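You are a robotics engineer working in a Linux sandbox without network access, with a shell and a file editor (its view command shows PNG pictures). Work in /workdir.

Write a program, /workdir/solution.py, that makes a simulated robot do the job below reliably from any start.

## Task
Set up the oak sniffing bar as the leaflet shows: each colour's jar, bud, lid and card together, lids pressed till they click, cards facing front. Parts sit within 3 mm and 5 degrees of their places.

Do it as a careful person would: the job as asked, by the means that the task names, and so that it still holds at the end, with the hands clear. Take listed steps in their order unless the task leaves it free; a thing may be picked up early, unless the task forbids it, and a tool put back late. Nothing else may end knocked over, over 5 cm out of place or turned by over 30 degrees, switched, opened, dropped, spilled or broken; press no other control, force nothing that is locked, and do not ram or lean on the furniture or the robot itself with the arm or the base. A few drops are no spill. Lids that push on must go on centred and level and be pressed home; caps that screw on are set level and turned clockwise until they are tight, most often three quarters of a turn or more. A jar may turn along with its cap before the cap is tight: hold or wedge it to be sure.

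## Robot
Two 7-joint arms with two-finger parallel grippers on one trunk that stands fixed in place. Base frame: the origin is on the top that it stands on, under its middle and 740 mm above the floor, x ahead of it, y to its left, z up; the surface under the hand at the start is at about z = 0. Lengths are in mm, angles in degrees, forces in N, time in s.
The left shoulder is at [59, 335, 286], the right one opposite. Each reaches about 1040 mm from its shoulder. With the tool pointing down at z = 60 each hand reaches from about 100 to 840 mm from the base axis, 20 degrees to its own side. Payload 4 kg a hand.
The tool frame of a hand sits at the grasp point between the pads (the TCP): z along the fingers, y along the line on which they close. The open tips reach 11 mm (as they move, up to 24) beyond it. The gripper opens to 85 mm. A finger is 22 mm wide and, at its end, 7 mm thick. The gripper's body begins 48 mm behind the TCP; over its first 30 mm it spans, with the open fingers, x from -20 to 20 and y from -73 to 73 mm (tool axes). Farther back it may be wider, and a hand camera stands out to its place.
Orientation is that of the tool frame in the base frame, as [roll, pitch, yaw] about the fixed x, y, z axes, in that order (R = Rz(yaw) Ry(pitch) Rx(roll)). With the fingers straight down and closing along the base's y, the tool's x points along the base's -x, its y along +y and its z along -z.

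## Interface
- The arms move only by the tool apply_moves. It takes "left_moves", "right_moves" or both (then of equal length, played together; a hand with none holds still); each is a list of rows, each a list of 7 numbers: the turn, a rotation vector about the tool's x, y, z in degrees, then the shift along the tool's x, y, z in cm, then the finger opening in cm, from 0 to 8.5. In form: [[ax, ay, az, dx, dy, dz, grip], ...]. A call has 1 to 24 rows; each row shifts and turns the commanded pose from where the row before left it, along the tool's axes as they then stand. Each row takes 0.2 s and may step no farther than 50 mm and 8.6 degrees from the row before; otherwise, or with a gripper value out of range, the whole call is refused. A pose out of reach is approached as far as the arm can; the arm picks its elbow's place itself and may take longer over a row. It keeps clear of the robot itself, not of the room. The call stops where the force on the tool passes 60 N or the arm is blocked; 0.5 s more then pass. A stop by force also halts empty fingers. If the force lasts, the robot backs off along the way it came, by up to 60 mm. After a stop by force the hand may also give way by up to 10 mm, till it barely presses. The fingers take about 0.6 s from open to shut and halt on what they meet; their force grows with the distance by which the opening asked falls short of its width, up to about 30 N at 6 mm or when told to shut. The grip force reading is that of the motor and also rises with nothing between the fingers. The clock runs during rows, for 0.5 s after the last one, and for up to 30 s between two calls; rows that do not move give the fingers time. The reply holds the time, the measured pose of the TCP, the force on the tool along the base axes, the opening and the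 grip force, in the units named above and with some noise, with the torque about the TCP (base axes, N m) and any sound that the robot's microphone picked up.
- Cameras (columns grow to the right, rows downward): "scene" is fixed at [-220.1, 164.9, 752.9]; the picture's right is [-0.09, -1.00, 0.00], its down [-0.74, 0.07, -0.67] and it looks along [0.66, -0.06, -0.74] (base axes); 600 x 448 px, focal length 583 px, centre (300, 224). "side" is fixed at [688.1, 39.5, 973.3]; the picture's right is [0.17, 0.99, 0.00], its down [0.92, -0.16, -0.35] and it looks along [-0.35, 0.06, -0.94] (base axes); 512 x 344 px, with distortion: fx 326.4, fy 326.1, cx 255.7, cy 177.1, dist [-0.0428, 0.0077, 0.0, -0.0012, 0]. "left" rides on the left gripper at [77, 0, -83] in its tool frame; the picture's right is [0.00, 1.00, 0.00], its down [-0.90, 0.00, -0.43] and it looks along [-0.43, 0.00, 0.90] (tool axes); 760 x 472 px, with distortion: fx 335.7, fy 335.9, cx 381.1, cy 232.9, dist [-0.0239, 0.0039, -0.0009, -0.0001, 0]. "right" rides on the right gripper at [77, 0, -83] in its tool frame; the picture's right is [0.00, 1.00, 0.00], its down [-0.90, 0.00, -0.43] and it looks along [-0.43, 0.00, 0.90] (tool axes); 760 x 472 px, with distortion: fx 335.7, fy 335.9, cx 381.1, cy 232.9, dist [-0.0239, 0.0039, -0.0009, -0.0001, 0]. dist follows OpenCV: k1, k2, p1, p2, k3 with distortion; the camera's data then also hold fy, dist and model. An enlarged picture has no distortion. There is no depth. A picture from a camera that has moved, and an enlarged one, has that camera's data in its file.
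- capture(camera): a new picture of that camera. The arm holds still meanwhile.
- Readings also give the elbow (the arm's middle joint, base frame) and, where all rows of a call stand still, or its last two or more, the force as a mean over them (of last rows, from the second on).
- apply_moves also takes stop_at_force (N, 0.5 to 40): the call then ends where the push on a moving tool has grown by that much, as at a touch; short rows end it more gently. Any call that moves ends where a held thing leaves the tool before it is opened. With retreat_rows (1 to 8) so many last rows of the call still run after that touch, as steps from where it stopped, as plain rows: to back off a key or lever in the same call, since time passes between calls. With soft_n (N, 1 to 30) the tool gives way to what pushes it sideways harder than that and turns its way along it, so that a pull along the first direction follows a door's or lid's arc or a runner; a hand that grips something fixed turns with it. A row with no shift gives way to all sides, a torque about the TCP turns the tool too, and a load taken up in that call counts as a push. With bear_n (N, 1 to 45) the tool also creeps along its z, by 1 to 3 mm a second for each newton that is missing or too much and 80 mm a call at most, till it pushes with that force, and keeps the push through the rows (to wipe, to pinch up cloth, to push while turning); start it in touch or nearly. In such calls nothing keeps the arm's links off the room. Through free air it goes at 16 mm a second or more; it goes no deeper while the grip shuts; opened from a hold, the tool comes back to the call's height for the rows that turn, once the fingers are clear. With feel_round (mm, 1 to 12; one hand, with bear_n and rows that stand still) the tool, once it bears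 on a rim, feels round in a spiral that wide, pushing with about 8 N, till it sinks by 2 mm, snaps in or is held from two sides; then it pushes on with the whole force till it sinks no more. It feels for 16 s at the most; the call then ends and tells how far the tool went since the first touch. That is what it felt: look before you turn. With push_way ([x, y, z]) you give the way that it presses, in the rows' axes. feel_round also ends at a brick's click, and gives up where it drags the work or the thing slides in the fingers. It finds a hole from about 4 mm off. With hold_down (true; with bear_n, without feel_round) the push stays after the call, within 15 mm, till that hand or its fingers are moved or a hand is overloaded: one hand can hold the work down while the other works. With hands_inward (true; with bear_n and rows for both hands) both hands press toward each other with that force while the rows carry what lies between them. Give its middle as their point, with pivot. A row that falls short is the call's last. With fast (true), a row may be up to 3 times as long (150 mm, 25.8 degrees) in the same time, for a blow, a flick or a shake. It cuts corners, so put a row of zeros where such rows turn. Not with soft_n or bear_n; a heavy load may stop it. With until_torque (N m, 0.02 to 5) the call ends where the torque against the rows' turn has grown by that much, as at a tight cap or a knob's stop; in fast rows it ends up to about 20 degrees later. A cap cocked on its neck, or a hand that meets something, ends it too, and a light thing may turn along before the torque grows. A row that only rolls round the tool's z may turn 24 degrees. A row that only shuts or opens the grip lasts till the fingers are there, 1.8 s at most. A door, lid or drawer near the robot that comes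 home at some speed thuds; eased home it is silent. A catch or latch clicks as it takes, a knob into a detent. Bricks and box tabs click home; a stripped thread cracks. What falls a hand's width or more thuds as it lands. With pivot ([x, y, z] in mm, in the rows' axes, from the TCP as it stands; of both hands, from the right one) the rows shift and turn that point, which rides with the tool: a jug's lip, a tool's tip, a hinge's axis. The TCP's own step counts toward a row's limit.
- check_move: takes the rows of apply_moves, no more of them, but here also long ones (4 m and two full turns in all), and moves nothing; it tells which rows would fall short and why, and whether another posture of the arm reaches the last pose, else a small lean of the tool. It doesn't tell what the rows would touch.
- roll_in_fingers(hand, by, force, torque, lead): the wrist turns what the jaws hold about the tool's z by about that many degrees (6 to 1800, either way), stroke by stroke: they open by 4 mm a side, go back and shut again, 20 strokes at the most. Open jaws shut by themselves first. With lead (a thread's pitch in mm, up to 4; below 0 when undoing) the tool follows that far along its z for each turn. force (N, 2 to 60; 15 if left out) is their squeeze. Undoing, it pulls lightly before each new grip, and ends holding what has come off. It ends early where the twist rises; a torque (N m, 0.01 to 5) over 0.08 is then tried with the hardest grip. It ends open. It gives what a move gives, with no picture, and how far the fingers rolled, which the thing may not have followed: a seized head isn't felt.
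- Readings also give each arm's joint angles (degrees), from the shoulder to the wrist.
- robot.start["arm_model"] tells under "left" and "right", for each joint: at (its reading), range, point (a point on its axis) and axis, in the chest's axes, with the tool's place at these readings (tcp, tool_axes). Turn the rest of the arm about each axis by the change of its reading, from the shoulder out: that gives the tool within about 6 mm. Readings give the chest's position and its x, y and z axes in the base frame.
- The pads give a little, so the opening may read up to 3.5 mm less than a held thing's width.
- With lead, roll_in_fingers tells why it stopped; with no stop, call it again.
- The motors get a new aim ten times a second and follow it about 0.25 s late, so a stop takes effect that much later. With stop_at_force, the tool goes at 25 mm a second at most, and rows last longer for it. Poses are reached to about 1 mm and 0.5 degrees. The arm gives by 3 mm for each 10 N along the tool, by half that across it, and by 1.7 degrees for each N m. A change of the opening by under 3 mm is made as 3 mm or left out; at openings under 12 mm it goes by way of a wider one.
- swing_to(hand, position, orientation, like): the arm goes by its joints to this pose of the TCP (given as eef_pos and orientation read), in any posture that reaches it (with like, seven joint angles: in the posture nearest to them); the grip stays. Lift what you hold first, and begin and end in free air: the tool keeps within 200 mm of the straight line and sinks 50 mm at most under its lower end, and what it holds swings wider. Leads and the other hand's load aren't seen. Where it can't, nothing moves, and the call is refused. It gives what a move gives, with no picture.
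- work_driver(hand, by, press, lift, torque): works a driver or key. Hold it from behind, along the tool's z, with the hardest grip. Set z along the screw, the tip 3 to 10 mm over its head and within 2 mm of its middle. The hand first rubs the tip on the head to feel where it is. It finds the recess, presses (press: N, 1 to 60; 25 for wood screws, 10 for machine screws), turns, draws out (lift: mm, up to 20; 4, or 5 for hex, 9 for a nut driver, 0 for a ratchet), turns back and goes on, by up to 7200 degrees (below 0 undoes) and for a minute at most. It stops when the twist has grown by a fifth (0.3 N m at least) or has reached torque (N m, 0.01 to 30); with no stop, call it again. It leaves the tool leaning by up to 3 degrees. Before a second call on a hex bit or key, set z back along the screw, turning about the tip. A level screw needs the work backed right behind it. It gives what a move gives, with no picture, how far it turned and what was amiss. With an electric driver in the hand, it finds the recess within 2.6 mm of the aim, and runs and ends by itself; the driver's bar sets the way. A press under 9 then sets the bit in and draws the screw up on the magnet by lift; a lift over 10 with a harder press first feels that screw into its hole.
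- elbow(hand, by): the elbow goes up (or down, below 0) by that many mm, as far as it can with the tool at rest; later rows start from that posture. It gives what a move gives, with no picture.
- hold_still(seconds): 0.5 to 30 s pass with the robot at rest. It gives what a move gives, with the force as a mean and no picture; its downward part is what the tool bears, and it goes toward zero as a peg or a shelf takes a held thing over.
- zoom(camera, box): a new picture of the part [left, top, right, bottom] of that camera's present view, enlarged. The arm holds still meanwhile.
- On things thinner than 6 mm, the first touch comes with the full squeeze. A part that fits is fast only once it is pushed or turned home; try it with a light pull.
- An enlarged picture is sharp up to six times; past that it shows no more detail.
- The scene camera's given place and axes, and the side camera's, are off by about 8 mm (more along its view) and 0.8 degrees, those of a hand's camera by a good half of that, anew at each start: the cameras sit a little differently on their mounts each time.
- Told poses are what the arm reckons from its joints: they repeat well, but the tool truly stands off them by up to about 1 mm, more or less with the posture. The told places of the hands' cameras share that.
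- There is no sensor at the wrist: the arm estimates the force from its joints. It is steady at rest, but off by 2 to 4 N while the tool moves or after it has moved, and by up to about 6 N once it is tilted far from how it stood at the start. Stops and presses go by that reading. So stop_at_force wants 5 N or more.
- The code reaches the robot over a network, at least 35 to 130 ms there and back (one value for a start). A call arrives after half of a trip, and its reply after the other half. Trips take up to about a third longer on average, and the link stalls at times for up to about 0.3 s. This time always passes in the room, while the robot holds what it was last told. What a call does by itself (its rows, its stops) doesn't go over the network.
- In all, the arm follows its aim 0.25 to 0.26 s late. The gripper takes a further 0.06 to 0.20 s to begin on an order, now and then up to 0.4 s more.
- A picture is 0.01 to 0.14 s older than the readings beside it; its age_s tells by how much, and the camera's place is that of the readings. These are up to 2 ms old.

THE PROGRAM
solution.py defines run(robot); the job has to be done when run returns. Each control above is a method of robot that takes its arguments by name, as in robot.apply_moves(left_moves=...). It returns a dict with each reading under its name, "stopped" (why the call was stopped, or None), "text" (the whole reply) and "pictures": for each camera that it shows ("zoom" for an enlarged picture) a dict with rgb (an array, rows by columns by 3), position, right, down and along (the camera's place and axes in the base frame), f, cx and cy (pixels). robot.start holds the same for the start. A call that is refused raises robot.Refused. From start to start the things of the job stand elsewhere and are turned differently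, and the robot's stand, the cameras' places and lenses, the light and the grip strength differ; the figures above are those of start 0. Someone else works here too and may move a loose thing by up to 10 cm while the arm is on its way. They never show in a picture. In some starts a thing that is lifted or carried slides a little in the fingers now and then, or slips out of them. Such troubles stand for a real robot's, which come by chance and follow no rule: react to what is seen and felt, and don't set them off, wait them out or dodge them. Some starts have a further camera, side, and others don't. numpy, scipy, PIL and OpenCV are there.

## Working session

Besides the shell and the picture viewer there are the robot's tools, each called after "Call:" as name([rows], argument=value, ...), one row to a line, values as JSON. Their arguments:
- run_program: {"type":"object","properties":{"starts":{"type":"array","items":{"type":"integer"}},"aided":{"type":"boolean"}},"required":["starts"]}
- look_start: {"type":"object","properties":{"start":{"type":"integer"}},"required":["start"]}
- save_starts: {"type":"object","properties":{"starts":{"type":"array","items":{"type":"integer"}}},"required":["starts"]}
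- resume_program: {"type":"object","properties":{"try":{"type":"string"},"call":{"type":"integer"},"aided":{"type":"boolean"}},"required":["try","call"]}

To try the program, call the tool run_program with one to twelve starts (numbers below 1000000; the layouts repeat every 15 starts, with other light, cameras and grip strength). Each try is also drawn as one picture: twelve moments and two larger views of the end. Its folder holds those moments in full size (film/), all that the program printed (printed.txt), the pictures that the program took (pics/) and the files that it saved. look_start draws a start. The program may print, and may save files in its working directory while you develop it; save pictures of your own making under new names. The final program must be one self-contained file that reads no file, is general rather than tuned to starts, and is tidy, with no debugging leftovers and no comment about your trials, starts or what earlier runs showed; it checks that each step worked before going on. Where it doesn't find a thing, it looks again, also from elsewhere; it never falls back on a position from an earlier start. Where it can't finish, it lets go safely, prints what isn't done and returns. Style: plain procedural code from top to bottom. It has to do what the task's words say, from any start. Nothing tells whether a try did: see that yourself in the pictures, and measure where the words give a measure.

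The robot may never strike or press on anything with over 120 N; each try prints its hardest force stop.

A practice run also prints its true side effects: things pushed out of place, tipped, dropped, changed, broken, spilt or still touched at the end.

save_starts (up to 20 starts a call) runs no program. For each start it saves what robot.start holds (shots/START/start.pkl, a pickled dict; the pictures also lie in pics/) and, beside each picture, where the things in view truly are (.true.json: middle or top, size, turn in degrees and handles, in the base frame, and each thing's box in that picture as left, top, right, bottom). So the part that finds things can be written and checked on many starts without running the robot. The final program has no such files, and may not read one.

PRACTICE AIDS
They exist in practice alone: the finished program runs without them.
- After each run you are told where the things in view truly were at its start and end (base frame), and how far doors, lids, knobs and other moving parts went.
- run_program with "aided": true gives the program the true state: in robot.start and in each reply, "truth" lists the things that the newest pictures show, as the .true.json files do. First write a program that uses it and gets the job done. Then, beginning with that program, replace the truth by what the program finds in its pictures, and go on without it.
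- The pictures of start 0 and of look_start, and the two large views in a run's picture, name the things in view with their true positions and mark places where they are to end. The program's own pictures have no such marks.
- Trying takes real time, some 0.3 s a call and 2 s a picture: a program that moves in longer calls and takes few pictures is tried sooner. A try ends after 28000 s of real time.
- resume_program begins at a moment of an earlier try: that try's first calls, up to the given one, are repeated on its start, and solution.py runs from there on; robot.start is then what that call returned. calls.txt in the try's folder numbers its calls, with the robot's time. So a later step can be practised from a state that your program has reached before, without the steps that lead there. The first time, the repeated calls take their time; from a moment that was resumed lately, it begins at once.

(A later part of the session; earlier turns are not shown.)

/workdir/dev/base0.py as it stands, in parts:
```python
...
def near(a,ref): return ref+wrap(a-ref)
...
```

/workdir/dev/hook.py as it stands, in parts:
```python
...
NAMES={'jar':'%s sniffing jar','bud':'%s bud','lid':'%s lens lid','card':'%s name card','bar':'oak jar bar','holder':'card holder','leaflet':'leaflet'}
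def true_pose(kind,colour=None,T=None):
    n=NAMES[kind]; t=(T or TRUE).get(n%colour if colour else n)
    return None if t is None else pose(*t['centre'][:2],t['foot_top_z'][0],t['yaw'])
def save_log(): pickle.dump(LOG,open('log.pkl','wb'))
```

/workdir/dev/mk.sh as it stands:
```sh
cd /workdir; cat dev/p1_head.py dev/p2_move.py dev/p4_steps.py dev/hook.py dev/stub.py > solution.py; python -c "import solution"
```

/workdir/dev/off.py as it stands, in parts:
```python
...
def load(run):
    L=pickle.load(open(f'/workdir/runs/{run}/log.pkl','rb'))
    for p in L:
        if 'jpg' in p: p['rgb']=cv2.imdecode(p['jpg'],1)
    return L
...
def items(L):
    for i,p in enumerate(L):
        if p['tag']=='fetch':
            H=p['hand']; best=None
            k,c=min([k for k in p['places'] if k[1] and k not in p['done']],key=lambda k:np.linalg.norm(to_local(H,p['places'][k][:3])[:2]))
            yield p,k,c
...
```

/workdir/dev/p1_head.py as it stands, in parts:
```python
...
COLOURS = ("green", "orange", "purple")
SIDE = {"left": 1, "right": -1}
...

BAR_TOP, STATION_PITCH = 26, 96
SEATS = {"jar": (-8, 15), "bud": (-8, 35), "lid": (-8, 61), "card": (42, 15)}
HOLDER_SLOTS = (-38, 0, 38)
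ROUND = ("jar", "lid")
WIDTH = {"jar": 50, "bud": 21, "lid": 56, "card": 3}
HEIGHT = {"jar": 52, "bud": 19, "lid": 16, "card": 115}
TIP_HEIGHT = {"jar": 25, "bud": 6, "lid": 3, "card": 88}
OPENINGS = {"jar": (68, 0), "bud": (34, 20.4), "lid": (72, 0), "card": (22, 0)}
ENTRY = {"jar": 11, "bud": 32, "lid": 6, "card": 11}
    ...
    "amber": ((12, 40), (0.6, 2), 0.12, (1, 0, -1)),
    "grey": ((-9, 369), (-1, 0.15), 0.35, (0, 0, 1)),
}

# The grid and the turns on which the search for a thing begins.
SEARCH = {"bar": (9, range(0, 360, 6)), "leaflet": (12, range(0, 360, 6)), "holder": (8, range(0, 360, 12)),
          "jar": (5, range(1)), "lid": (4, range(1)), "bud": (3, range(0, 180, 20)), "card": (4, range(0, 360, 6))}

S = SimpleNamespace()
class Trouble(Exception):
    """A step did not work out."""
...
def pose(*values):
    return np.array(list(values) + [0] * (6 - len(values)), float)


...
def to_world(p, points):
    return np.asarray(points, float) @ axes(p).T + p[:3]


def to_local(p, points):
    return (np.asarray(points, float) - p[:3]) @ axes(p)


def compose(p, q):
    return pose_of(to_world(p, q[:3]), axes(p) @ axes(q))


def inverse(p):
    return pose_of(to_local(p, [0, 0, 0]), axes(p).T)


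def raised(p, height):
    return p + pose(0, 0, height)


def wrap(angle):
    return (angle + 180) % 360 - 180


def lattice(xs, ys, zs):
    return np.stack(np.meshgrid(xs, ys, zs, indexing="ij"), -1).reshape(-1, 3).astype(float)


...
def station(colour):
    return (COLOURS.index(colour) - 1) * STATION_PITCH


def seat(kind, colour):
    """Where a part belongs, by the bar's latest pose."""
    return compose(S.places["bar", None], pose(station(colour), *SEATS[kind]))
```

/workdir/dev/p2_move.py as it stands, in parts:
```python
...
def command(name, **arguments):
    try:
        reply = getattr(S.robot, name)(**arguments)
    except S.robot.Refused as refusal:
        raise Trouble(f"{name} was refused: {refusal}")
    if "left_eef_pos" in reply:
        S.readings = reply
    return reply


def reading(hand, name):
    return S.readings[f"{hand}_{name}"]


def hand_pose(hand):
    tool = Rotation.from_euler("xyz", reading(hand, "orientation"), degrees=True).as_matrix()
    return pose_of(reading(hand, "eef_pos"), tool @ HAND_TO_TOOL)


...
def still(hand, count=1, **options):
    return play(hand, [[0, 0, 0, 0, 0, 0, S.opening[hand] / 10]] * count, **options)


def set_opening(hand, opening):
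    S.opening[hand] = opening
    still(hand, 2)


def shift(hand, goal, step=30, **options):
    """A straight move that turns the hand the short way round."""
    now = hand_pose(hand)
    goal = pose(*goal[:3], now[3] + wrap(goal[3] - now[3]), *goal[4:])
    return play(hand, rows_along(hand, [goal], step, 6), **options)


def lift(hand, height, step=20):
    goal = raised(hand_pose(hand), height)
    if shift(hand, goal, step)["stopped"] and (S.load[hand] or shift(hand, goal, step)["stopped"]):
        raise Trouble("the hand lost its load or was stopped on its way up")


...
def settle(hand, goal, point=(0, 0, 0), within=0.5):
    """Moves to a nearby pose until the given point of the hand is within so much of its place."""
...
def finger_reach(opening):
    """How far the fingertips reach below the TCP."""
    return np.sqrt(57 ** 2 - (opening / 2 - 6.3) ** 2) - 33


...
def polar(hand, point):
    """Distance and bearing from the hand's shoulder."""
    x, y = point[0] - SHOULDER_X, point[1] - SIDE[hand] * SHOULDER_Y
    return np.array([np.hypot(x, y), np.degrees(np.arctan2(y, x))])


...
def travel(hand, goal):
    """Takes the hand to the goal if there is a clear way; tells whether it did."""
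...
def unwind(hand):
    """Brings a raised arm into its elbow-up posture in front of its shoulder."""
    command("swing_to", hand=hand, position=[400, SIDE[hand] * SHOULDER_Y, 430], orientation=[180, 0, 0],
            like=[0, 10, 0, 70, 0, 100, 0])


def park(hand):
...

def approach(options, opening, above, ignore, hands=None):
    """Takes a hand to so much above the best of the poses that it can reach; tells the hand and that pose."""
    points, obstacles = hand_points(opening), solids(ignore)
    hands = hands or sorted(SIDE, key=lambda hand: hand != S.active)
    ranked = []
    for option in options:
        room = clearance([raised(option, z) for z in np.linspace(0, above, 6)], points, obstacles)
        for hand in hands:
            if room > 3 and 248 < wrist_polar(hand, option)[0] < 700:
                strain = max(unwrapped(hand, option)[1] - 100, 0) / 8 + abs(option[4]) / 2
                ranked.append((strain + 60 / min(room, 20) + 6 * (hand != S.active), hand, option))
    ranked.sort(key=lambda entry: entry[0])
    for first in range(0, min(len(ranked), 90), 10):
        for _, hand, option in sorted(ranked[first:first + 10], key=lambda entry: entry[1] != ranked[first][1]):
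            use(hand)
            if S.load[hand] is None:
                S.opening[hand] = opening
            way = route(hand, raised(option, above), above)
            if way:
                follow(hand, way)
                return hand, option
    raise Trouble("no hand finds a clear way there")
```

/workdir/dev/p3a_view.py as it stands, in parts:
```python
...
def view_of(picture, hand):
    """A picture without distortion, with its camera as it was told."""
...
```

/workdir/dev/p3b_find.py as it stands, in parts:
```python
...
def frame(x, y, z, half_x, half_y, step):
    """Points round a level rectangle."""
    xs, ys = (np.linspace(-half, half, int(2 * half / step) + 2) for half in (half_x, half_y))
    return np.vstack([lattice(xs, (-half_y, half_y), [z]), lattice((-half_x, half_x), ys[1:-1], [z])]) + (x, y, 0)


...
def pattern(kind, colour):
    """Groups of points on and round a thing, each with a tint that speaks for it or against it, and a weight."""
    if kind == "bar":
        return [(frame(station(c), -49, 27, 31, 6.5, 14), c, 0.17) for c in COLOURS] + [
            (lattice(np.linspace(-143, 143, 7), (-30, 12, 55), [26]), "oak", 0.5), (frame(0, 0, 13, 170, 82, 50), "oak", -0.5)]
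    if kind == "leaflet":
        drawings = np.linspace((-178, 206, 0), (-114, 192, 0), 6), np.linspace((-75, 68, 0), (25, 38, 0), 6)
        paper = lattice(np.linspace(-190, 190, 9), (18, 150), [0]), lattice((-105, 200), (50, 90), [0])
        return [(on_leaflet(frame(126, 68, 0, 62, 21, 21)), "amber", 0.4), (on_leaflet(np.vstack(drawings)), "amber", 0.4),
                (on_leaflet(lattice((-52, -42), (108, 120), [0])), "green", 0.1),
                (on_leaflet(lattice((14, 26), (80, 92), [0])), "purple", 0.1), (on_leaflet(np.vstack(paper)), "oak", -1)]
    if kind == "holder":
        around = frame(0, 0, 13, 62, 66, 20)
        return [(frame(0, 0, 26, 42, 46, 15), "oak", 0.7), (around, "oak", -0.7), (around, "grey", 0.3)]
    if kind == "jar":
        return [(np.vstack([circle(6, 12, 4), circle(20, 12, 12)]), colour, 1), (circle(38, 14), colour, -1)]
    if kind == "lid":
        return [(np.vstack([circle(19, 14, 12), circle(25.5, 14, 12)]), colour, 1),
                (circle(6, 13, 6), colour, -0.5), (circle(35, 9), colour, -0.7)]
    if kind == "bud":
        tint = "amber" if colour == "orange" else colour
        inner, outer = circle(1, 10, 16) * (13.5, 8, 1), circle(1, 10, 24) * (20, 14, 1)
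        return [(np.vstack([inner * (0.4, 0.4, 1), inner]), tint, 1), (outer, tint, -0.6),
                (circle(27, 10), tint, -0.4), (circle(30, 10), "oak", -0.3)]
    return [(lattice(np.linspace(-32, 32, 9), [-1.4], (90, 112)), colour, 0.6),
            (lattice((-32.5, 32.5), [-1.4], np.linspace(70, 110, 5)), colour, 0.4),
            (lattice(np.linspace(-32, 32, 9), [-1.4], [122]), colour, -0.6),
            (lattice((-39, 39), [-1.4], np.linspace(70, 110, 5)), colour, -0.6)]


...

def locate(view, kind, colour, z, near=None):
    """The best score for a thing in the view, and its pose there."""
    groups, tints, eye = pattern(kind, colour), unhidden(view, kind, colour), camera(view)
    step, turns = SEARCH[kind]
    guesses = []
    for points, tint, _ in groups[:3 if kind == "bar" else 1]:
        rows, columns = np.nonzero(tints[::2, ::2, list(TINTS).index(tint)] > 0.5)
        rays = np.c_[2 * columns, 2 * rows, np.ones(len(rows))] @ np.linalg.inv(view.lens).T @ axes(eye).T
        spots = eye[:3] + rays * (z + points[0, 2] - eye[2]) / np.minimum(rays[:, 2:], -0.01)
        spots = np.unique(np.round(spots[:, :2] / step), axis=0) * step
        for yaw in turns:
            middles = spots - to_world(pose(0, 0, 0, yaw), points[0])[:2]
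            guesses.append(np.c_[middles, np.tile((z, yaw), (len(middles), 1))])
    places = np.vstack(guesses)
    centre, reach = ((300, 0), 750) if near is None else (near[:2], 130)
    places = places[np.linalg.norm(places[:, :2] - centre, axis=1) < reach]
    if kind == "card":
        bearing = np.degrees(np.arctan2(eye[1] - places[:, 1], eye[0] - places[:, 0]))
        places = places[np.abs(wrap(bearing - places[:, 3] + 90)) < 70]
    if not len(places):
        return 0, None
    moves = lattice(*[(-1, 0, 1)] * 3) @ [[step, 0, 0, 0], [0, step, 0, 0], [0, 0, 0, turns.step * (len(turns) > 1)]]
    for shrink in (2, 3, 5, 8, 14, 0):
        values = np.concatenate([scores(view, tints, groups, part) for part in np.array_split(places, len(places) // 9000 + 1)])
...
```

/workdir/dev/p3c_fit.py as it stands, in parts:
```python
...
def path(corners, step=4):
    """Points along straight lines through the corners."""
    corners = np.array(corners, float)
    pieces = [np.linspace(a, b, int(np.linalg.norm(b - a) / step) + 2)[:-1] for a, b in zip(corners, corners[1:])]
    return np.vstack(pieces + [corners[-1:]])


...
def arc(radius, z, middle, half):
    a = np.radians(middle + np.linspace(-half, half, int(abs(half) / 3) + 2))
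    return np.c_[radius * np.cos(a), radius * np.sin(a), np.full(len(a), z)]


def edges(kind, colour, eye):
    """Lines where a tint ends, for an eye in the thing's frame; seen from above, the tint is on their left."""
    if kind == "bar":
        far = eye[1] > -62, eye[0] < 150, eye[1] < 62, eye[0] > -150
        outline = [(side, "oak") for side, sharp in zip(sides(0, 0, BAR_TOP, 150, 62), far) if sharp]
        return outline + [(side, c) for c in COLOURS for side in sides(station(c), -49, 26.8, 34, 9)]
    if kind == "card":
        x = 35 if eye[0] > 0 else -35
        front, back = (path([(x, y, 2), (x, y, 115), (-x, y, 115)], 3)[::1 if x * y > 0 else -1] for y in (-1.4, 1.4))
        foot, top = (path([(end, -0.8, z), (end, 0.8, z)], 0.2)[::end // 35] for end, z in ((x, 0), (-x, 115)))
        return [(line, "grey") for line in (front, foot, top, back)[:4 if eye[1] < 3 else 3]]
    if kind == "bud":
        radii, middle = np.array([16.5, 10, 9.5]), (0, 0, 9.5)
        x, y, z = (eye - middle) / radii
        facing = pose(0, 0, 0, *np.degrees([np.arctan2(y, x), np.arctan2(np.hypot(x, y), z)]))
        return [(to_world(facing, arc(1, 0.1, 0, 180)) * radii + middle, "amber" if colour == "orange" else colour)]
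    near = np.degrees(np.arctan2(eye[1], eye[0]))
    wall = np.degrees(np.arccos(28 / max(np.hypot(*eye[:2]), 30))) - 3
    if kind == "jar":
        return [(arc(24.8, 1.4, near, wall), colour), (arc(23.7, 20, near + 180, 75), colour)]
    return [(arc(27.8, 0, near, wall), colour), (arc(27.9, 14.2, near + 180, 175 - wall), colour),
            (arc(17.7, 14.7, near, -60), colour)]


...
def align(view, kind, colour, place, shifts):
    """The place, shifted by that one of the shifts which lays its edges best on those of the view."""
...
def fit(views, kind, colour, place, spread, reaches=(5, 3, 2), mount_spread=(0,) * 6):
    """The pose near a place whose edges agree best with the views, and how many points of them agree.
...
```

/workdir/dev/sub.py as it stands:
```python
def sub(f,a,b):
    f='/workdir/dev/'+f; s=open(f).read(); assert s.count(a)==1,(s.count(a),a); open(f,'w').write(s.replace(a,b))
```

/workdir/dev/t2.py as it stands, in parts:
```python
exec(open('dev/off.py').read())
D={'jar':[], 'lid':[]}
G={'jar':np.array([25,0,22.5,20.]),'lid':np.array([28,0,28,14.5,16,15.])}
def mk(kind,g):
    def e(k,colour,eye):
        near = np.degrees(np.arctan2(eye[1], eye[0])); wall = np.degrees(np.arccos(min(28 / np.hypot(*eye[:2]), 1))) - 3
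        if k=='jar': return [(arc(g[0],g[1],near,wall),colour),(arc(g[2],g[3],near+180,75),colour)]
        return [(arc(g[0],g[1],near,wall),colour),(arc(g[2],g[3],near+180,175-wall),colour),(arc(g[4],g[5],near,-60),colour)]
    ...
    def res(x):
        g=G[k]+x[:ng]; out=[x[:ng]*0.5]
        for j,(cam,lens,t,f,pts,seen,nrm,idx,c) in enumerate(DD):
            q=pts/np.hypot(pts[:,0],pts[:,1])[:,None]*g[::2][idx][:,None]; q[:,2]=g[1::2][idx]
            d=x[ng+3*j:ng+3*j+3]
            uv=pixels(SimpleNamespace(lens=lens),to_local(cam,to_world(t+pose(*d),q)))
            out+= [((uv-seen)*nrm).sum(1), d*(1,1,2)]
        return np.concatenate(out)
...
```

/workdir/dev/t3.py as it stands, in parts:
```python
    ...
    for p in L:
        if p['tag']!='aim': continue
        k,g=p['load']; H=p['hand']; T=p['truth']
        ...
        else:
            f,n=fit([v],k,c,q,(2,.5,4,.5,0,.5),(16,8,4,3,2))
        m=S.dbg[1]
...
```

View /workdir/dev/m2.png

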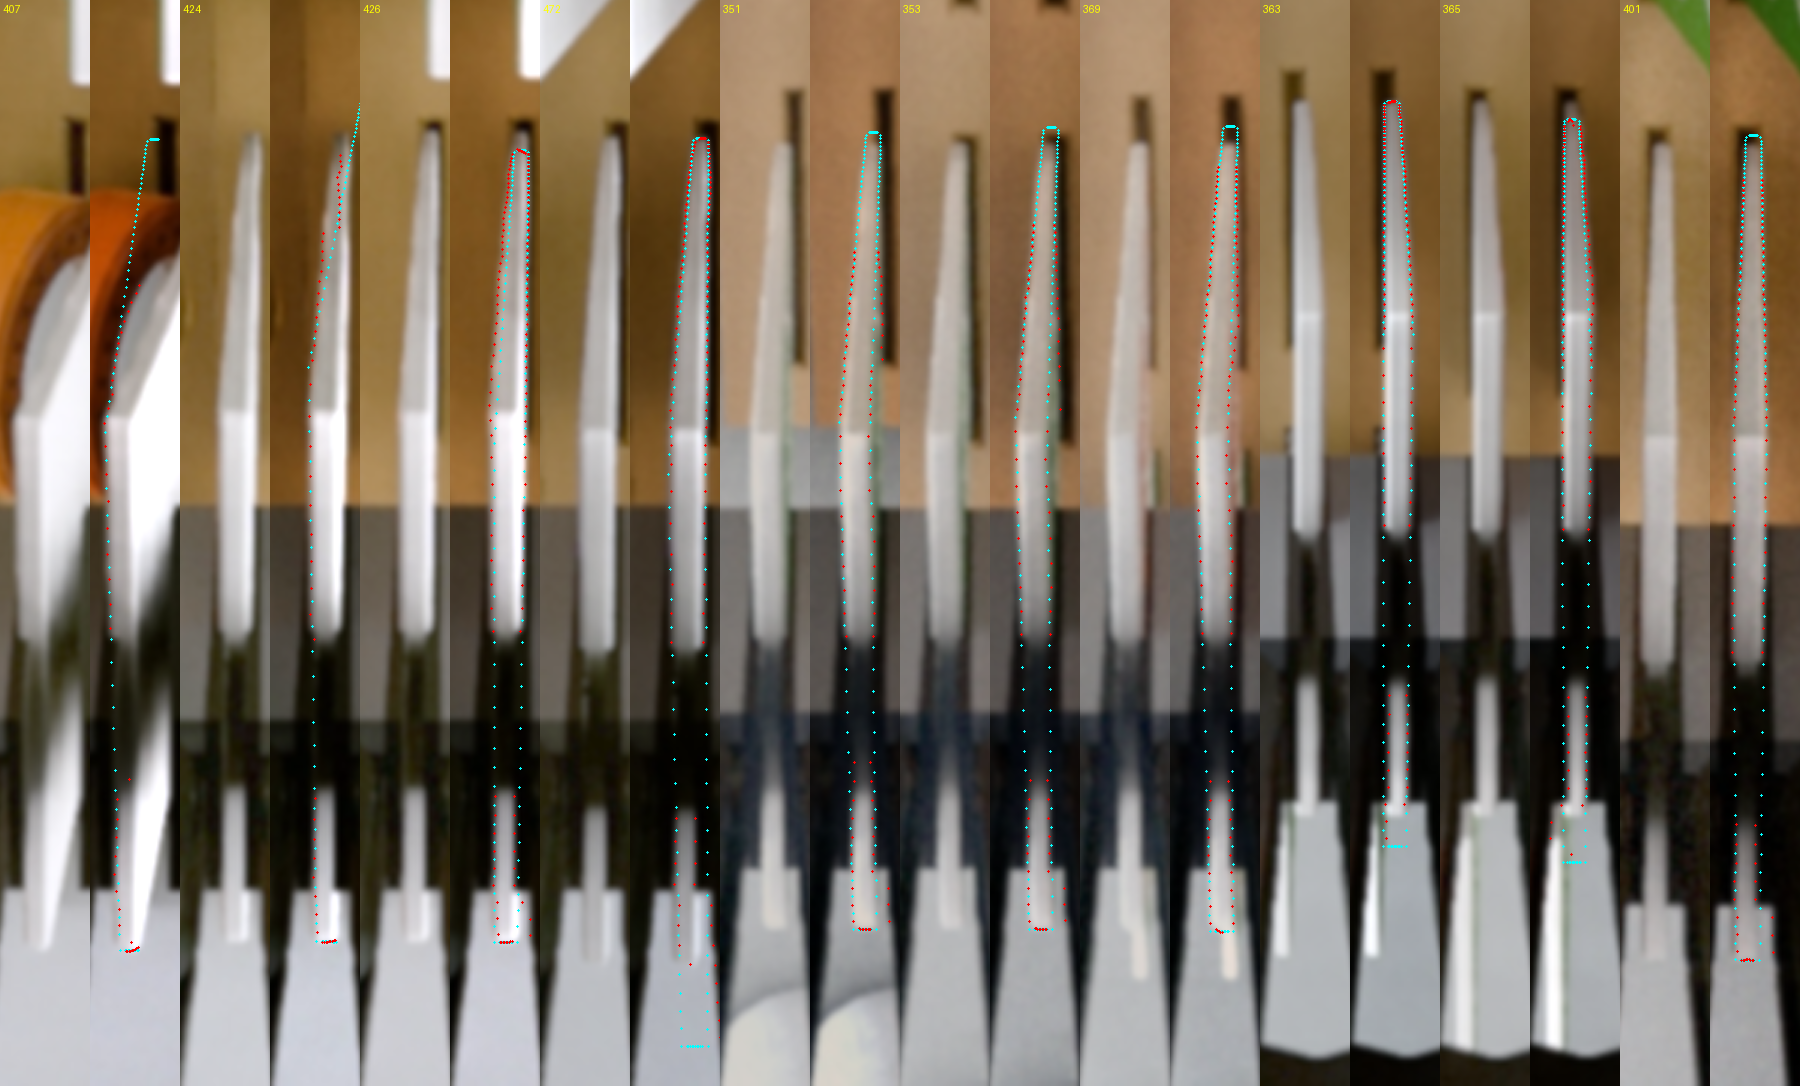

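```bash
cd /workdir; grep -h "SLID" runs/02[2-9]_*/printed.txt | awk '{k=$3" "$4; if(k!=p || $2-n>40) print; p=k; n=$2}' | head -40; grep "short card\|short lid\|short jar" runs/02[2-9]_*/printed.txt | awk '$4>3' | cut -c6-; sed -n 1,60p runs/022_start1/printed.txt | grep -n -i "card" 
```

```text
  SLID 135 bud green [-312.87  318.43  -55.69] tilt 4 gap 19.2
  SLID 407 card orange [0.32 6.44 0.54] tilt 8 gap 6.5
  SLID 93 jar orange [-0.51  0.06 -3.9 ] tilt 2 gap 49.2
  SLID 166 bud green [1.45 1.4  1.15] tilt 9 gap 20.4
  SLID 243 lid green [1.62 2.46 0.19] tilt 2 gap 55.9
  SLID 363 card orange [-0.05  2.31 -6.6 ] tilt 0 gap 2.9
  SLID 129 bud green [-303.81  318.34  -51.31] tilt 60 gap 20.4
  SLID 79 jar green [-2.62 -0.22  0.9 ] tilt 0 gap 50.0
  SLID 175 bud orange [-2.43 -1.46  0.61] tilt 0 gap 19.7
  SLID 137 bud green [-0.04  0.25  2.04] tilt 25 gap 19.2
022_start1/printed.txt:   short card 5.3
022_start1/printed.txt:   short card 11.6
022_start1/printed.txt:   short card 12.0
029_start10/printed.txt:   short lid 6.2
029_start4/printed.txt:   short jar 9.6
029_start5/printed.txt:   short card 10.5
029_start9/printed.txt:   short jar 9.7
54:card green
55:   short card 0.3
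56:  placed card green [0.56 0.95 0.5 ] yaw 0.0 tilt 1 r 388
57:card orange
59:  SLID 407 card orange [0.32 6.44 0.54] tilt 8 gap 6.5
```

```bash
cd /workdir/dev && python - <<'E'
from sub import sub
sub('p1_head.py','''"grey": ((-9, 369), (-1, 0.15), 0.35, (0, 0, 1)),''','''"white": ((-9, 369), (-1, 0.42), 0.25, (0, 0, 1)),''')
sub('p3c_fit.py','''        foot, top = (path([(end, -0.8, z), (end, 0.8, z)], 0.2)[::end // 35] for end, z in ((x, 0), (-x, 115)))
        return [(line, "grey") for line in (front, foot, top, back)[:4 if eye[1] < 3 else 3]]
''','''        ends = [path([(end, -0.8, z), (end, 0.8, z)], 0.15)[::end // 35] for end, z in ((x, 0), (x, 115), (-x, 115))]
        return [(line, "white") for line in [front, *ends, back][:5 if eye[1] < 5 else 4]]
''')
sub('p3c_fit.py','''(arc(23.7, 20, near + 180, 75), colour)]''','''(arc(23.7, 20, near + 180, 75), colour),
                (arc(22.5, 52, near, 40), colour)]''')
sub('p3b_find.py','''    if kind == "holder":
        around = frame(0, 0, 13, 62, 66, 20)
        return [(frame(0, 0, 26, 42, 46, 15), "oak", 0.7), (around, "oak", -0.7), (around, "grey", 0.3)]
''','')
sub('p1_head.py',''' "holder": (8, range(0, 360, 12)),
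          "jar": (5, range(1)), "lid"''',''' "jar": (5, range(1)),
          "lid"''')
sub('t2.py',"np.array([25,0,22.5,20.])","np.array([24.8,1.4,23.7,20.,22.5,52])")
sub('t2.py',"(arc(g[2],g[3],near+180,75),colour)]","(arc(g[2],g[3],near+180,75),colour),(arc(g[4],g[5],near,40),colour)]")
sub('t2.py',"D={'jar':[], 'lid':[]}","D={'jar':[]}")
sub('t2.py',"out=[x[:ng]*0.5]","out=[x[:ng]*np.array([.5,.5,.5,.5,.5,5])]")
sub('t3.py',"(2,.5,4,.5,0,.5)","(2,.5,3,.5,.5,.5)")
sub('t3.py',"        if p['tag']!='aim': continue","        if p['tag']!='aim' or p['load'][0]=='bud': continue")
E
cd /workdir; python dev/t2.py; python dev/t3.py 2>&1 | grep -v "lid'"
```

```text
jar green [24.71  1.13 24.15 19.29 21.98 51.98] mad 0.16 [-0.36 -0.58  0.5 ] [0.52 0.77 0.78]
jar orange [24.95  2.04 23.9  20.04 21.99 52.  ] mad 0.16 [ 0.01 -0.21 -0.  ] [0.72 0.55 0.56]
jar purple [24.69  1.74 23.8  19.97 21.79 51.99] mad 0.16 [-0.    0.04  0.02] [0.51 0.39 0.46]
jar None [24.79  1.55 23.95 19.68 21.96 51.99] mad 0.16 [-0.1  -0.25  0.27] [0.65 0.64 0.74]
BIG 022_start1 407 card orange [-0.1 -6.5 -1. ] [ 0.3  0.7 -0. ] 50 200 tilt 8
BIG 022_start1 410 card orange [-1.8 -1.1  1.6] [0.  0.9 0. ] 21 210 tilt 10
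BIG 022_start1 416 card orange [-3.5 -1.2 -1.1] [-0.   0.8 -0.2] 20 210 tilt 12
BIG 022_start1 424 card orange [-4.2  2.5  5. ] [0.1 0.7 0. ] 47 204 tilt 1
BIG 022_start1 472 card purple [-3.2  1.2  8. ] [-0.   1.7 -0.2] 119 136 tilt 1
BIG 029_start4 133 jar purple [ 0.9 -0.7 -2.8] [-0.5 -0.7  0.2] 45 117 tilt 0
BIG 029_start4 139 jar purple [ 1.6 -0.7 -2.9] [-0.4 -0.7  0.1] 49 119 tilt 0
BIG 029_start10 363 card orange [-3.3 -1.5  2.3] [-2.  -1.1 -0.3] 123 212 tilt 0
('card', np.False_) 37 
  med  [  0.25  -0.07  -0.98   0.09   0.63   0.01   0.16  -0.4    0.37  -0.13  -0.92  -0.31   0.    -0.02 147.     0.9  128.     0.89] 
  std  [ 1.42  1.4   1.85  0.87  0.89  0.23  1.18  1.36  1.32  1.02  1.8   0.34  0.33  0.28 26.05  0.04 31.14  0.14] min [126.     0.83  20.     0.43]
('card', np.True_) 24 
  med  [  0.16  -0.37  -0.81   0.4   -0.12   0.09   0.15  -0.28   0.56  -0.36  -0.91  -0.34   0.08  -0.02 178.5    0.94 127.5    0.89] 
  std  [ 1.14  0.86  0.72  0.99  0.84  0.21  0.6   0.6   1.09  0.71  0.83  0.34  0.25  0.17 24.42  0.03 10.9   0.08] min [150.     0.85 100.     0.68]
('jar', np.False_) 30 
  med  [ -0.11  -0.28  -0.28   0.19  -0.52  -0.03  -0.34   0.04  -0.45  -0.15  -0.09 -15.     0.56   0.   130.     0.97  52.5    0.92] 
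  std  [ 0.84  0.59  1.08  0.66  0.61  0.18  0.71  0.5   0.94  0.62  1.13 62.38  0.52  0.   45.33  0.03  5.66  0.06] min [76.    0.84 36.    0.67]
('jar', np.True_) 24 
  med  [ -0.29  -0.31   0.08   0.32  -0.49  -0.09  -0.7    0.05  -0.52  -0.25   0.33  -7.6    0.42   0.   167.     0.98  54.     0.93] 
  std  [ 0.67  0.55  0.37  0.68  0.67  0.17  0.66  0.57  0.77  0.58  0.83 63.69  0.36  0.   38.04  0.02  4.58  0.04] min [104.     0.93  44.     0.86]
  med  [ -0.17  -0.36  -0.26   0.14  -0.57  -0.06   0.14   0.23   0.15  -0.09  -0.24   0.    -0.76   0.   140.     0.97  67.     0.86] 
  std  [ 1.    0.9   0.45  1.06  0.82  0.14  0.54  0.56  0.94  0.73  0.49 62.63  0.6   0.   26.87  0.02  2.35  0.03] min [114.     0.92  65.     0.81]
  med  [  0.15  -0.29  -0.28   0.25  -0.5    0.03   0.04   0.2    0.27  -0.08  -0.27   0.    -0.82   0.   180.5    0.98  68.     0.87] 
  std  [ 0.84  0.78  0.4   0.89  0.83  0.18  0.59  0.58  0.92  0.61  0.42 60.24  0.16  0.   22.08  0.02  3.38  0.02] min [141.     0.9   56.     0.84]
```

```bash
cd /workdir/dev && python - <<'E'
from sub import sub
sub('p3c_fit.py','arc(22.5, 52, near, 40)','arc(22, 52, near, 40)')
sub('p3c_fit.py','arc(24.8, 1.4, near, wall), colour), (arc(23.7, 20,','arc(24.8, 1.5, near, wall), colour), (arc(23.9, 19.7,')
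sub('p1_head.py','HOLDER_SLOTS = (-38, 0, 38)\n','')
sub('p1_head.py','''OPENINGS = {"jar": (68, 0), "bud": (34, 20.4), "lid": (72, 0), "card": (22, 0)}''','''OPEN = {"jar": 68, "bud": 34, "lid": 72, "card": 22}''')
sub('p1_head.py','''# The grid and the turns on which the search for a thing begins.
SEARCH = {"bar": (9, range(0, 360, 6)), "leaflet": (12, range(0, 360, 6)), "jar": (5, range(1)),
          "lid": (4, range(1)), "bud": (3, range(0, 180, 20)), "card": (4, range(0, 360, 6))}
''','''# The search for a thing: the grid and the turns on which it begins, and the score that counts as a find.
SEARCH = {"bar": (9, range(0, 360, 6), 0.6), "leaflet": (12, range(0, 360, 6), 0.6), "jar": (5, range(1), 0.68),
          "lid": (4, range(1), 0.8), "bud": (3, range(0, 180, 20), 0.84), "card": (4, range(0, 360, 6), 0.8)}

# Poses of the left hand from which to look over the table; the right hand mirrors them.
LOOKOUTS = [(260, 170, 430, 170), (450, 170, 430, 0)], [(430, 330, 430, 90), (600, 120, 430, -110), (330, 60, 430, -80)]
''')
sub('p3b_find.py','step, turns = SEARCH[kind]','step, turns, _ = SEARCH[kind]')
E
cat > p3d_look.py <<'E'
# ---------------------------------------------------------------- looking

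def look(hand):
    return view_of(command("capture", camera=hand)["pictures"][hand], hand)


def look_down(place, height, yaws=range(0, 360, 30)):
    """A view from above a place, or none if no hand gets there."""
    try:
        return [look(approach([pose(*place[:2], height, yaw) for yaw in yaws], 85, 0, [])[0])]
    except Trouble:
        return []


def look_round(lookouts):
    """Yields views of the table from the lookouts that the hands can reach."""
    for hand in [S.active] if S.load[S.active] else sorted(SIDE, key=lambda hand: hand != S.active):
        for x, y, z, yaw in lookouts:
            if travel(hand, pose(x, SIDE[hand] * y, z, SIDE[hand] * yaw)):
                yield look(hand)


def sighting(views, kind, colour, z):
    """The pose of a thing on which most views agree, or None."""
    found = [locate(view, kind, colour, z) for view in views]
    found = [(score, place) for score, place in found if score > 0.75 * SEARCH[kind][2]]
    votes = [(sum(s * s for s, p in found if np.linalg.norm((p - place)[:2]) < 30) + score, place)
             for score, place in found if score > SEARCH[kind][2]]
    return max(votes, key=lambda vote: vote[0])[1] if votes else None


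def find(views, kind, colour, z):
    """Finds a thing in the views; while it is not seen, more views are added to them."""
    place = sighting(views, kind, colour, z)
    more = look_round(LOOKOUTS[len(views) < 4 and 0:][-1] if len(views) > 3 else sum(LOOKOUTS, []))
    while place is None:
        views.append(next(more, None) or give_up(f"the {colour or ''} {kind} is nowhere to be seen"))
        place = sighting(views, kind, colour, z)
    S.places[kind, colour] = place
E
cat > p3d_look.py <<'E'
# ---------------------------------------------------------------- looking

def look(hand):
    return view_of(command("capture", camera=hand)["pictures"][hand], hand)


def look_down(place, height, yaws=range(0, 360, 30)):
    """A list with a view from above the place; it is empty if no hand gets there."""
    try:
        return [look(approach([pose(*place[:2], height, yaw) for yaw in yaws], 85, 0, [])[0])]
    except Trouble:
        return []


def look_round(lookouts):
    """Yields views of the table from those lookouts that the hands can reach."""
    for hand in usable_hands():
        for x, y, z, yaw in lookouts:
            if travel(hand, pose(x, SIDE[hand] * y, z, SIDE[hand] * yaw)):
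                yield look(hand)


def sighting(views, kind, colour, z):
    """The pose of a thing on which the views agree best, or None."""
    enough = SEARCH[kind][2]
    found = [locate(view, kind, colour, z) for view in views]
    found = [(score, place) for score, place in found if score > 0.8 * enough]
    votes = [(score + sum(s * s for s, p in found if np.linalg.norm((p - place)[:2]) < 30), place)
             for score, place in found if score > enough]
    return max(votes, key=lambda vote: vote[0])[1] if votes else None


def find(views, kind, colour, z=0):
    """Finds a thing in the views, and adds views from other lookouts for as long as it is not seen."""
    more = look_round(MORE_LOOKOUTS + LOOKOUTS)
    while (place := sighting(views, kind, colour, z)) is None:
        if (view := next(more, None)) is None:
            raise Trouble("it is nowhere to be seen" if colour else f"the {kind} is nowhere to be seen")
        views.append(view)
    S.places[kind, colour] = place


def find_cards(views):
    """Finds the cards by their printed fronts; one that is seen shows from where to look at the others."""
    more = look_round(MORE_LOOKOUTS)
    while not (seen := [p for c in COLOURS if (p := sighting(views, "card", c, CARD_IN_HOLDER)) is not None]):
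        if (view := next(more, None)) is None:
            raise Trouble("the cards are nowhere to be seen")
        views.append(view)
    close = look_down(compose(seen[0], pose(0, -30)), 230, seen[0][3] + np.arange(45, 136, 15))
    for colour in COLOURS:
        place = sighting(close, "card", colour, CARD_IN_HOLDER)
        if place is None:
            find(views, "card", colour, CARD_IN_HOLDER)
        else:
            S.places["card", colour] = place
    S.places["holder", None] = pose(*np.mean([S.places["card", c][:2] for c in COLOURS], axis=0), 0, seen[0][3])


def calibrate(hand):
    """Finds how the hand's camera sits on its mount, from views of the bar with the hand turned and shifted."""
    bar, views = S.places["bar", None], []
    for x, z, turns in ((0, 320, (-90, 90)), (-85, 170, (120, 0, -120)), (85, 170, (-120, 0, 120))):
        for turn in turns:
            above = to_world(bar, (x, -25, z))
            if travel(hand, pose(*above, 180 + polar(hand, above)[1] + turn)):
                views.append(look(hand))
    if len(views) < 3:
        raise Trouble(f"the {hand} hand cannot look at the bar")
    bar = max((locate(view, "bar", None, 0, bar) for view in views[:2]), key=lambda found: found[0])[1]
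    for some in (views[:2], views):
        bar, agreeing = fit(some, "bar", None, bar, (10, 10, 0, 3, 0, 0), (20, 14, 10, 6, 4), (5, 5, 8, 0.5, 0.5, 0.5))
    if agreeing < 100 * len(views):
        raise Trouble(f"the {hand} camera's views of the bar do not agree")
    S.places["bar", None] = bar


def survey():
    views = list(look_round(LOOKOUTS))
    find(views, "bar", None)
    find(views, "leaflet", None)
    for hand in usable_hands():
        calibrate(hand)
    find(views, "leaflet", None)
    find_cards(views)
    for kind, z in (("lid", 0), ("jar", 0), ("bud", BUD_ON_TRAY)):
        for colour in COLOURS:
            find(views, kind, colour, z)


def measure(view, kind, colour, place, reach):
    """The exact pose of a part that stands within so many mm of the place, or None."""
    shifts = np.arange(-reach, reach + 0.1, 0.75)
    if kind == "bud":
        score, place = locate(view, kind, colour, place[2], place, reach)
        if score < 0.75:
            return None
        return fit([view], kind, colour, place, (3, 3, 0, 10, 0, 0), (9, 9))[0]
    if kind == "card":
        place = align(view, kind, colour, place, lattice([0], shifts, [0]))
        place, agreeing = fit([view], kind, colour, place, (3, 5, 0, 3, 0, 3), (14, 8, 4, 3, 2))
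    else:
        place = align(view, kind, colour, place, lattice(shifts, shifts, [0]))
        place, agreeing = fit([view], kind, colour, place, (3, 3, 0, 0, 0, 0))
    return place if agreeing >= AGREEING[kind] else None


def spot(view, kind, colour):
    """Measures a loose part at its last place, or where the view shows it now."""
    last = S.places[kind, colour]
    place = measure(view, kind, colour, last, 14)
    if place is None and kind != "card":
        score, place = locate(view, kind, colour, last[2], last)
        place = measure(view, kind, colour, place, 40) if score > 0.5 else None
    if place is None:
        raise Trouble("it is not where it was")
    if kind in ROUND:
        place[3] = last[3]
    elif kind == "bud":
        place[3] = last[3] + wrap(2 * (place[3] - last[3])) / 2
    else:
        place[:2] = to_world(place, (0, 0, 10))[:2]
    return pose(*place[:4])


def refit_bar(view):
    """Measures the bar in a close view, which also takes up the arm's own error in this posture."""
    place, agreeing = fit([view], "bar", None, S.places["bar", None] * (1, 1, 0, 1, 0, 0), (2, 2, 0.5, 0.7, 0.2, 0.2),
                          (12, 8, 5, 3, 2))
    if agreeing < AGREEING["bar"]:
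        find([], "bar", None)
        raise Trouble("the bar has moved")
    S.places["bar", None] = place


def refit_load(view, colour):
    """Measures how the held part sits in the fingers."""
    kind, grasp = S.load[view.hand]
    now = hand_pose(view.hand)
    place = compose(now, grasp)
    if kind == "card":
        place, agreeing = fit([view], kind, colour, place, (2, 0.5, 3, 0.5, 0.5, 0.5), (16, 8, 4, 3, 2))
    else:
        place = compose(place, pose(0, 0, 0, now[3] - place[3]))
        place = align(view, kind, colour, place, lattice(np.arange(-6, 6.1, 0.5), (-1, 0, 1), np.arange(-9, 4, 0.5)))
        place, agreeing = fit([view], kind, colour, place, (3, 1, 3, 0, 0.5, 0))
    if agreeing >= AGREEING[kind]:
        S.load[view.hand] = kind, compose(inverse(now), place)


E
cat > p4_steps.py <<'E'
# ---------------------------------------------------------------- the steps

def grasps(kind, place):
    """Hand poses that hold a thing standing at this place."""
    turns = range(0, 360, 15) if kind in ROUND else (0, 180)
    tips = [pose(0, 0, max(TIP_HEIGHT[kind], 2.5 + 11 * abs(np.sin(np.radians(pitch)))), turn, pitch)
            for pitch in (0, 10, 20, 30, -10) for turn in turns]
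    return [compose(compose(place, tip), pose(0, 0, finger_reach(WIDTH[kind]))) for tip in tips]


def holds(hand, kind):
    return abs(reading(hand, "finger_gap") - WIDTH[kind]) < 3 and reading(hand, "finger_force") > 0.3


def check_hold(hand):
    if not holds(hand, S.load[hand][0]):
        raise Trouble("it has slipped out of the fingers")


def grip(hand, kind):
    """Shuts the fingers; on a bud they shut anew, a little further each time, until they just bear."""
    if kind != "bud":
        return set_opening(hand, 0)
    for opening in np.arange(20.4, 18, -0.25):
        set_opening(hand, max(S.opening[hand], 25))
        set_opening(hand, opening)
        if reading(hand, "finger_force") > 0.8:
            break


def fetch(kind, colour):
    """Picks a part up; tells with which hand."""
    part = kind, colour
    hands = [hand for hand in usable_hands() if kind in ROUND or polar(hand, seat(*part))[0] > 255]
    for _ in range(5):
        place = S.places[part]
        hand, goal = approach(grasps(kind, place), OPEN[kind], 90, [part], hands)
        grasp = compose(inverse(goal), place)
        for height in (HEIGHT[kind] - TIP_HEIGHT[kind] + 16, 0):
            S.places[part] = spot(look(hand), kind, colour)
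            if np.linalg.norm((S.places[part] - place)[:3]) > 12 or abs(wrap(S.places[part][3] - place[3])) > 20:
                break
            goal = compose(S.places[part], inverse(grasp))
            settle(hand, raised(goal, height or hand_pose(hand)[2] - goal[2]))
        else:
            break
    else:
        raise Trouble("it does not stay in its place")
    if lower(hand, goal[2], 8) > 3:
        raise Trouble("the fingers met something")
    grip(hand, kind)
    if not holds(hand, kind):
        raise Trouble("the grip missed")
    S.origin = S.places.pop(part)
    grasp = compose(inverse(hand_pose(hand)), S.origin)
    S.load[hand] = kind, grasp
    lift(hand, 40)
    check_hold(hand)
    return hand


def aim(hand, kind, colour, height):
    """Brings the held part to so much above its seat, by pictures that show both; tells the hand's pose at the seat."""
    for _ in range(5):
        check_hold(hand)
        view = look(hand)
        refit_bar(view)
        if kind != "bud":
            refit_load(view, colour)
        now, target = compose(hand_pose(hand), S.load[hand][1]), seat(kind, colour)
        if kind in ROUND:
            target[3] = now[3]
        elif kind == "bud":
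            target[3] += 180 * round(wrap(now[3] - target[3]) / 180)
        goal = compose(target, inverse(S.load[hand][1]))
        error = raised(target, height) - now
        if np.hypot(*error[:2]) < 0.6 and abs(error[2]) < 3 and abs(wrap(error[3])) < 0.5:
            break
        settle(hand, raised(goal, height), S.load[hand][1][:3], 0.4)
    return goal


def put(hand, kind, colour):
    """Carries the held part to its seat, sets it in and lets go."""
    turns = range(0, 360, 15) if kind in ROUND else (0, 180) if kind == "bud" else (0,)
    options = [compose(seat(kind, colour) + pose(0, 0, 0, turn), inverse(S.load[hand][1])) for turn in turns]
    approach(options, WIDTH[kind], ENTRY[kind] + 45, [(other, colour) for other in SEATS], [hand])
    for _ in range(5):
        goal = aim(hand, kind, colour, ENTRY[kind] + 8)
        if kind == "bud":
            lower(hand, goal[2] + 22 + 11 * abs(np.sin(np.radians(goal[4]))), 6, 2)
            break
        if lower(hand, goal[2] - 4, 8, 3) < 7:
            break
        lift(hand, 10)
    else:
        raise Trouble("it does not go in")
    check_hold(hand)
    if kind == "bud":
        set_opening(hand, 24.3)
        set_opening(hand, 16)
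    else:
        if kind == "card":
            shift(hand, raised(hand_pose(hand), 0.5))
        set_opening(hand, OPEN[kind])
    S.load[hand], S.places[kind, colour] = None, seat(kind, colour)
    lift(hand, 60)


def sits(view, kind, colour):
    """Tells whether a part is seen in its seat."""
    refit_bar(view)
    if kind == "bud":
        return True
    place = measure(view, kind, colour, seat(kind, colour), 12)
    if place is None:
        raise Trouble("it is not seen in its seat")
    S.places[kind, colour] = seat(kind, colour) if kind == "card" else place
    return np.hypot(*to_local(seat(kind, colour), to_world(place, (0, 0, HEIGHT[kind] / 2)))[:2]) < 2.3


def press(colour):
    """Presses a lid down with both fingertips, harder each time, until it clicks."""
    options = [seat("lid", colour) + pose(0, 0, 16 + finger_reach(38), turn) for turn in range(0, 360, 15)]
    hand, goal = approach(options, 38, 30, [(other, colour) for other in SEATS])
    refit_bar(look(hand))
    goal[:2] = seat("lid", colour)[:2]
    settle(hand, raised(goal, 8))
    if 1 < lower(hand, goal[2] - 3, 6, 2) < 6.5:
        for force in (15, 25, 35, 45):
            if S.clicks == 0:
                still(hand, 5, bear_n=force)
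    lift(hand, 50)
    if S.clicks == 0:
        raise Trouble("it does not click")


def recover(kind, colour):
    """Frees the hand after a trouble, and finds the part again."""
    hand = S.active
    if S.load[hand] and holds(hand, kind):
        goal = compose(S.origin, inverse(S.load[hand][1]))
        approach([goal], WIDTH[kind], 40, [("holder", None)], [hand])
        settle(hand, raised(goal, 25))
        lower(hand, goal[2], 6, 3)
    S.load[hand] = None
    last = S.places.pop((kind, colour), hand_pose(hand))
    set_opening(hand, max(OPEN[kind], S.opening[hand]))
    lift(hand, 60)
    find(look_down(last, 260), kind, colour, CARD_IN_HOLDER if kind == "card" else 0)


def set_up(kind, colour):
    for _ in range(6):
        try:
            hand = fetch(kind, colour)
            S.clicks = 0
            put(hand, kind, colour)
            if sits(look(hand), kind, colour):
                if kind == "lid":
                    press(colour)
                del S.places[kind, colour]
                S.done.add((kind, colour))
                return
        except Trouble as trouble:
            note(kind, colour, trouble)
            recover(kind, colour)


def run(robot):
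    S.robot, S.readings, S.active, S.clicks = robot, robot.start, "right", 0
    S.opening, S.load, S.mount = dict.fromkeys(SIDE, 85), dict.fromkeys(SIDE), dict.fromkeys(SIDE, pose())
    S.places, S.done = {}, set()
    for hand in SIDE:
        lift(hand, 430 - hand_pose(hand)[2], 40)
    for hand in SIDE:
        unwind(hand)
    survey()
    for kind in SEATS:
        for colour in COLOURS:
            try:
                set_up(kind, colour)
            except Trouble as trouble:
                print(f"Not done: the {colour} {kind} ({trouble})")
    park(S.active)
E
python - <<'E'
from sub import sub
sub('p1_head.py','''LOOKOUTS = [(260, 170, 430, 170), (450, 170, 430, 0)], [(430, 330, 430, 90), (600, 120, 430, -110), (330, 60, 430, -80)]
''','''LOOKOUTS = [(260, 170, 430, 170), (450, 170, 430, 0)]
MORE_LOOKOUTS = [(430, 330, 430, 90), (600, 120, 430, -110), (330, 60, 430, -80)]

# How many points of its edges must agree with a picture for a thing to count as measured.
AGREEING = {"bar": 55, "jar": 24, "lid": 40, "card": 65}
''')
sub('p1_head.py','BAR_TOP, STATION_PITCH = 26, 96','BAR_TOP, STATION_PITCH, BUD_ON_TRAY, CARD_IN_HOLDER = 26, 96, 4, 5')
sub('p3b_find.py','z, near=None):','z, near=(300, 0), reach=750):')
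sub('p3b_find.py','''    centre, reach = ((300, 0), 750) if near is None else (near[:2], 130)
    places = places[np.linalg.norm(places[:, :2] - centre, axis=1) < reach]''','''    places = places[np.linalg.norm(places[:, :2] - near[:2], axis=1) < reach]''')
sub('p3d_look.py','locate(view, "bar", None, 0, bar)','locate(view, "bar", None, 0)')
sub('p3d_look.py','locate(view, kind, colour, last[2], last)','locate(view, kind, colour, last[2], last, 130)')
sub('p2_move.py','''def approach(options''','''def usable_hands():
    """The hands that may go to work, the active one first."""
    return [S.active] if S.load[S.active] else sorted(SIDE, key=lambda hand: hand != S.active)


def approach(options''')
sub('p2_move.py','hands = hands or sorted(SIDE, key=lambda hand: hand != S.active)','hands = hands or usable_hands()')
sub('p2_move.py','''        S.readings = reply
''','''        S.readings = reply
    S.clicks += "snap" in str(reply.get("heard"))
''')
E
cat > spy.py <<'E'


import inspect
def note(*a): print('TROUBLE',COUNT['n'],*a)
def tr(k,c):
    t=TRUE.get(NAMES[k]%c if c else NAMES[k]); return t
LAST={}
def watch():
    for n,t in TRUE.items():
        o=LAST.get(n)
        if o and (np.linalg.norm(np.subtract(o['centre'],t['centre']))>3.5 or abs(wrap(o['yaw']-t['yaw']))>6) and n!=getattr(S,'cur',''):
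            print('  MOVED',COUNT['n'],n,o['centre'],o['yaw'],'->',t['centre'],t['yaw'],t['tilt'])
        LAST[n]=t
_look=look
def look(hand):
    S.tag=inspect.stack()[1].function; v=_look(hand); watch(); return v
_survey=survey
def survey():
    _survey()
    for (k,c),p in S.places.items():
        t=true_pose(k,c)
        if t is not None and (np.linalg.norm((p-t)[:2])>9 or k in('bar','card') and abs(wrap(p[3]-t[3]))>5): print('  survey',k,c,(p-t)[:4].round(0))
    if COUNT['capture']!=21: print('  survey pictures',COUNT['capture'])
_grip=grip
def grip(hand,kind):
    n=COUNT['n']; _grip(hand,kind)
    if kind=='bud': S.info='g%d:%.1f/%.1f'%((COUNT['n']-n)//2,reading(hand,'finger_gap'),reading(hand,'finger_force'))
_fetch=fetch
def fetch(k,c):
    S.info=''; h=_fetch(k,c); S.cur=NAMES[k]%c; return h
_lower=lower
def lower(hand,z,force,step=4):
    r=_lower(hand,z,force,step)
    if inspect.stack()[1].function=='put':
        if S.load[hand][0]=='bud': S.info+=' f%.1f'%reading(hand,'finger_force')
        elif r>=7: print('  blocked',COUNT['n'],S.load[hand][0],round(r-4,1))
    return r
_sits=sits
def sits(v,k,c):
    r=None
    try:
        r=_sits(v,k,c); return r
    finally:
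        t=tr(k,c); S.cur=''
        if t:
            s=compose(true_pose('bar'),pose(station(c),*SEATS[k])); d=to_local(s,t['centre'])-[0,0,HEIGHT[k]/2]
            if k not in ROUND or abs(d).max()>2.2 or not r: print(k,c[0],d.round(0).astype(int),'y%d'%(wrap(2*(t['yaw']-s[3]))/2),'t%d'%t['tilt'],v.hand[0],COUNT['n'],'' if r else 'REDO',S.info)
        elif not r: print(k,c,'REDO',COUNT['n'])
_run=run
def run(robot):
    for t in robot.start.get('truth',[]): TRUE[t['name']]=t
    try: _run(robot)
    finally:
        save_log(); print(COUNT['n'],S.readings['clock'])
E
cat > mk.sh <<'E'
cd /workdir; cat dev/p[1-4]*.py dev/hook.py dev/spy.py > solution.py; python -c "import solution"
E
sh mk.sh; wc -l ../solution.py; grep -h "heard" ../runs/029_start4/calls.txt | head -3; grep -c . ../runs/029_start4/calls.txt
```

```text
1047 ../solution.py
370
```

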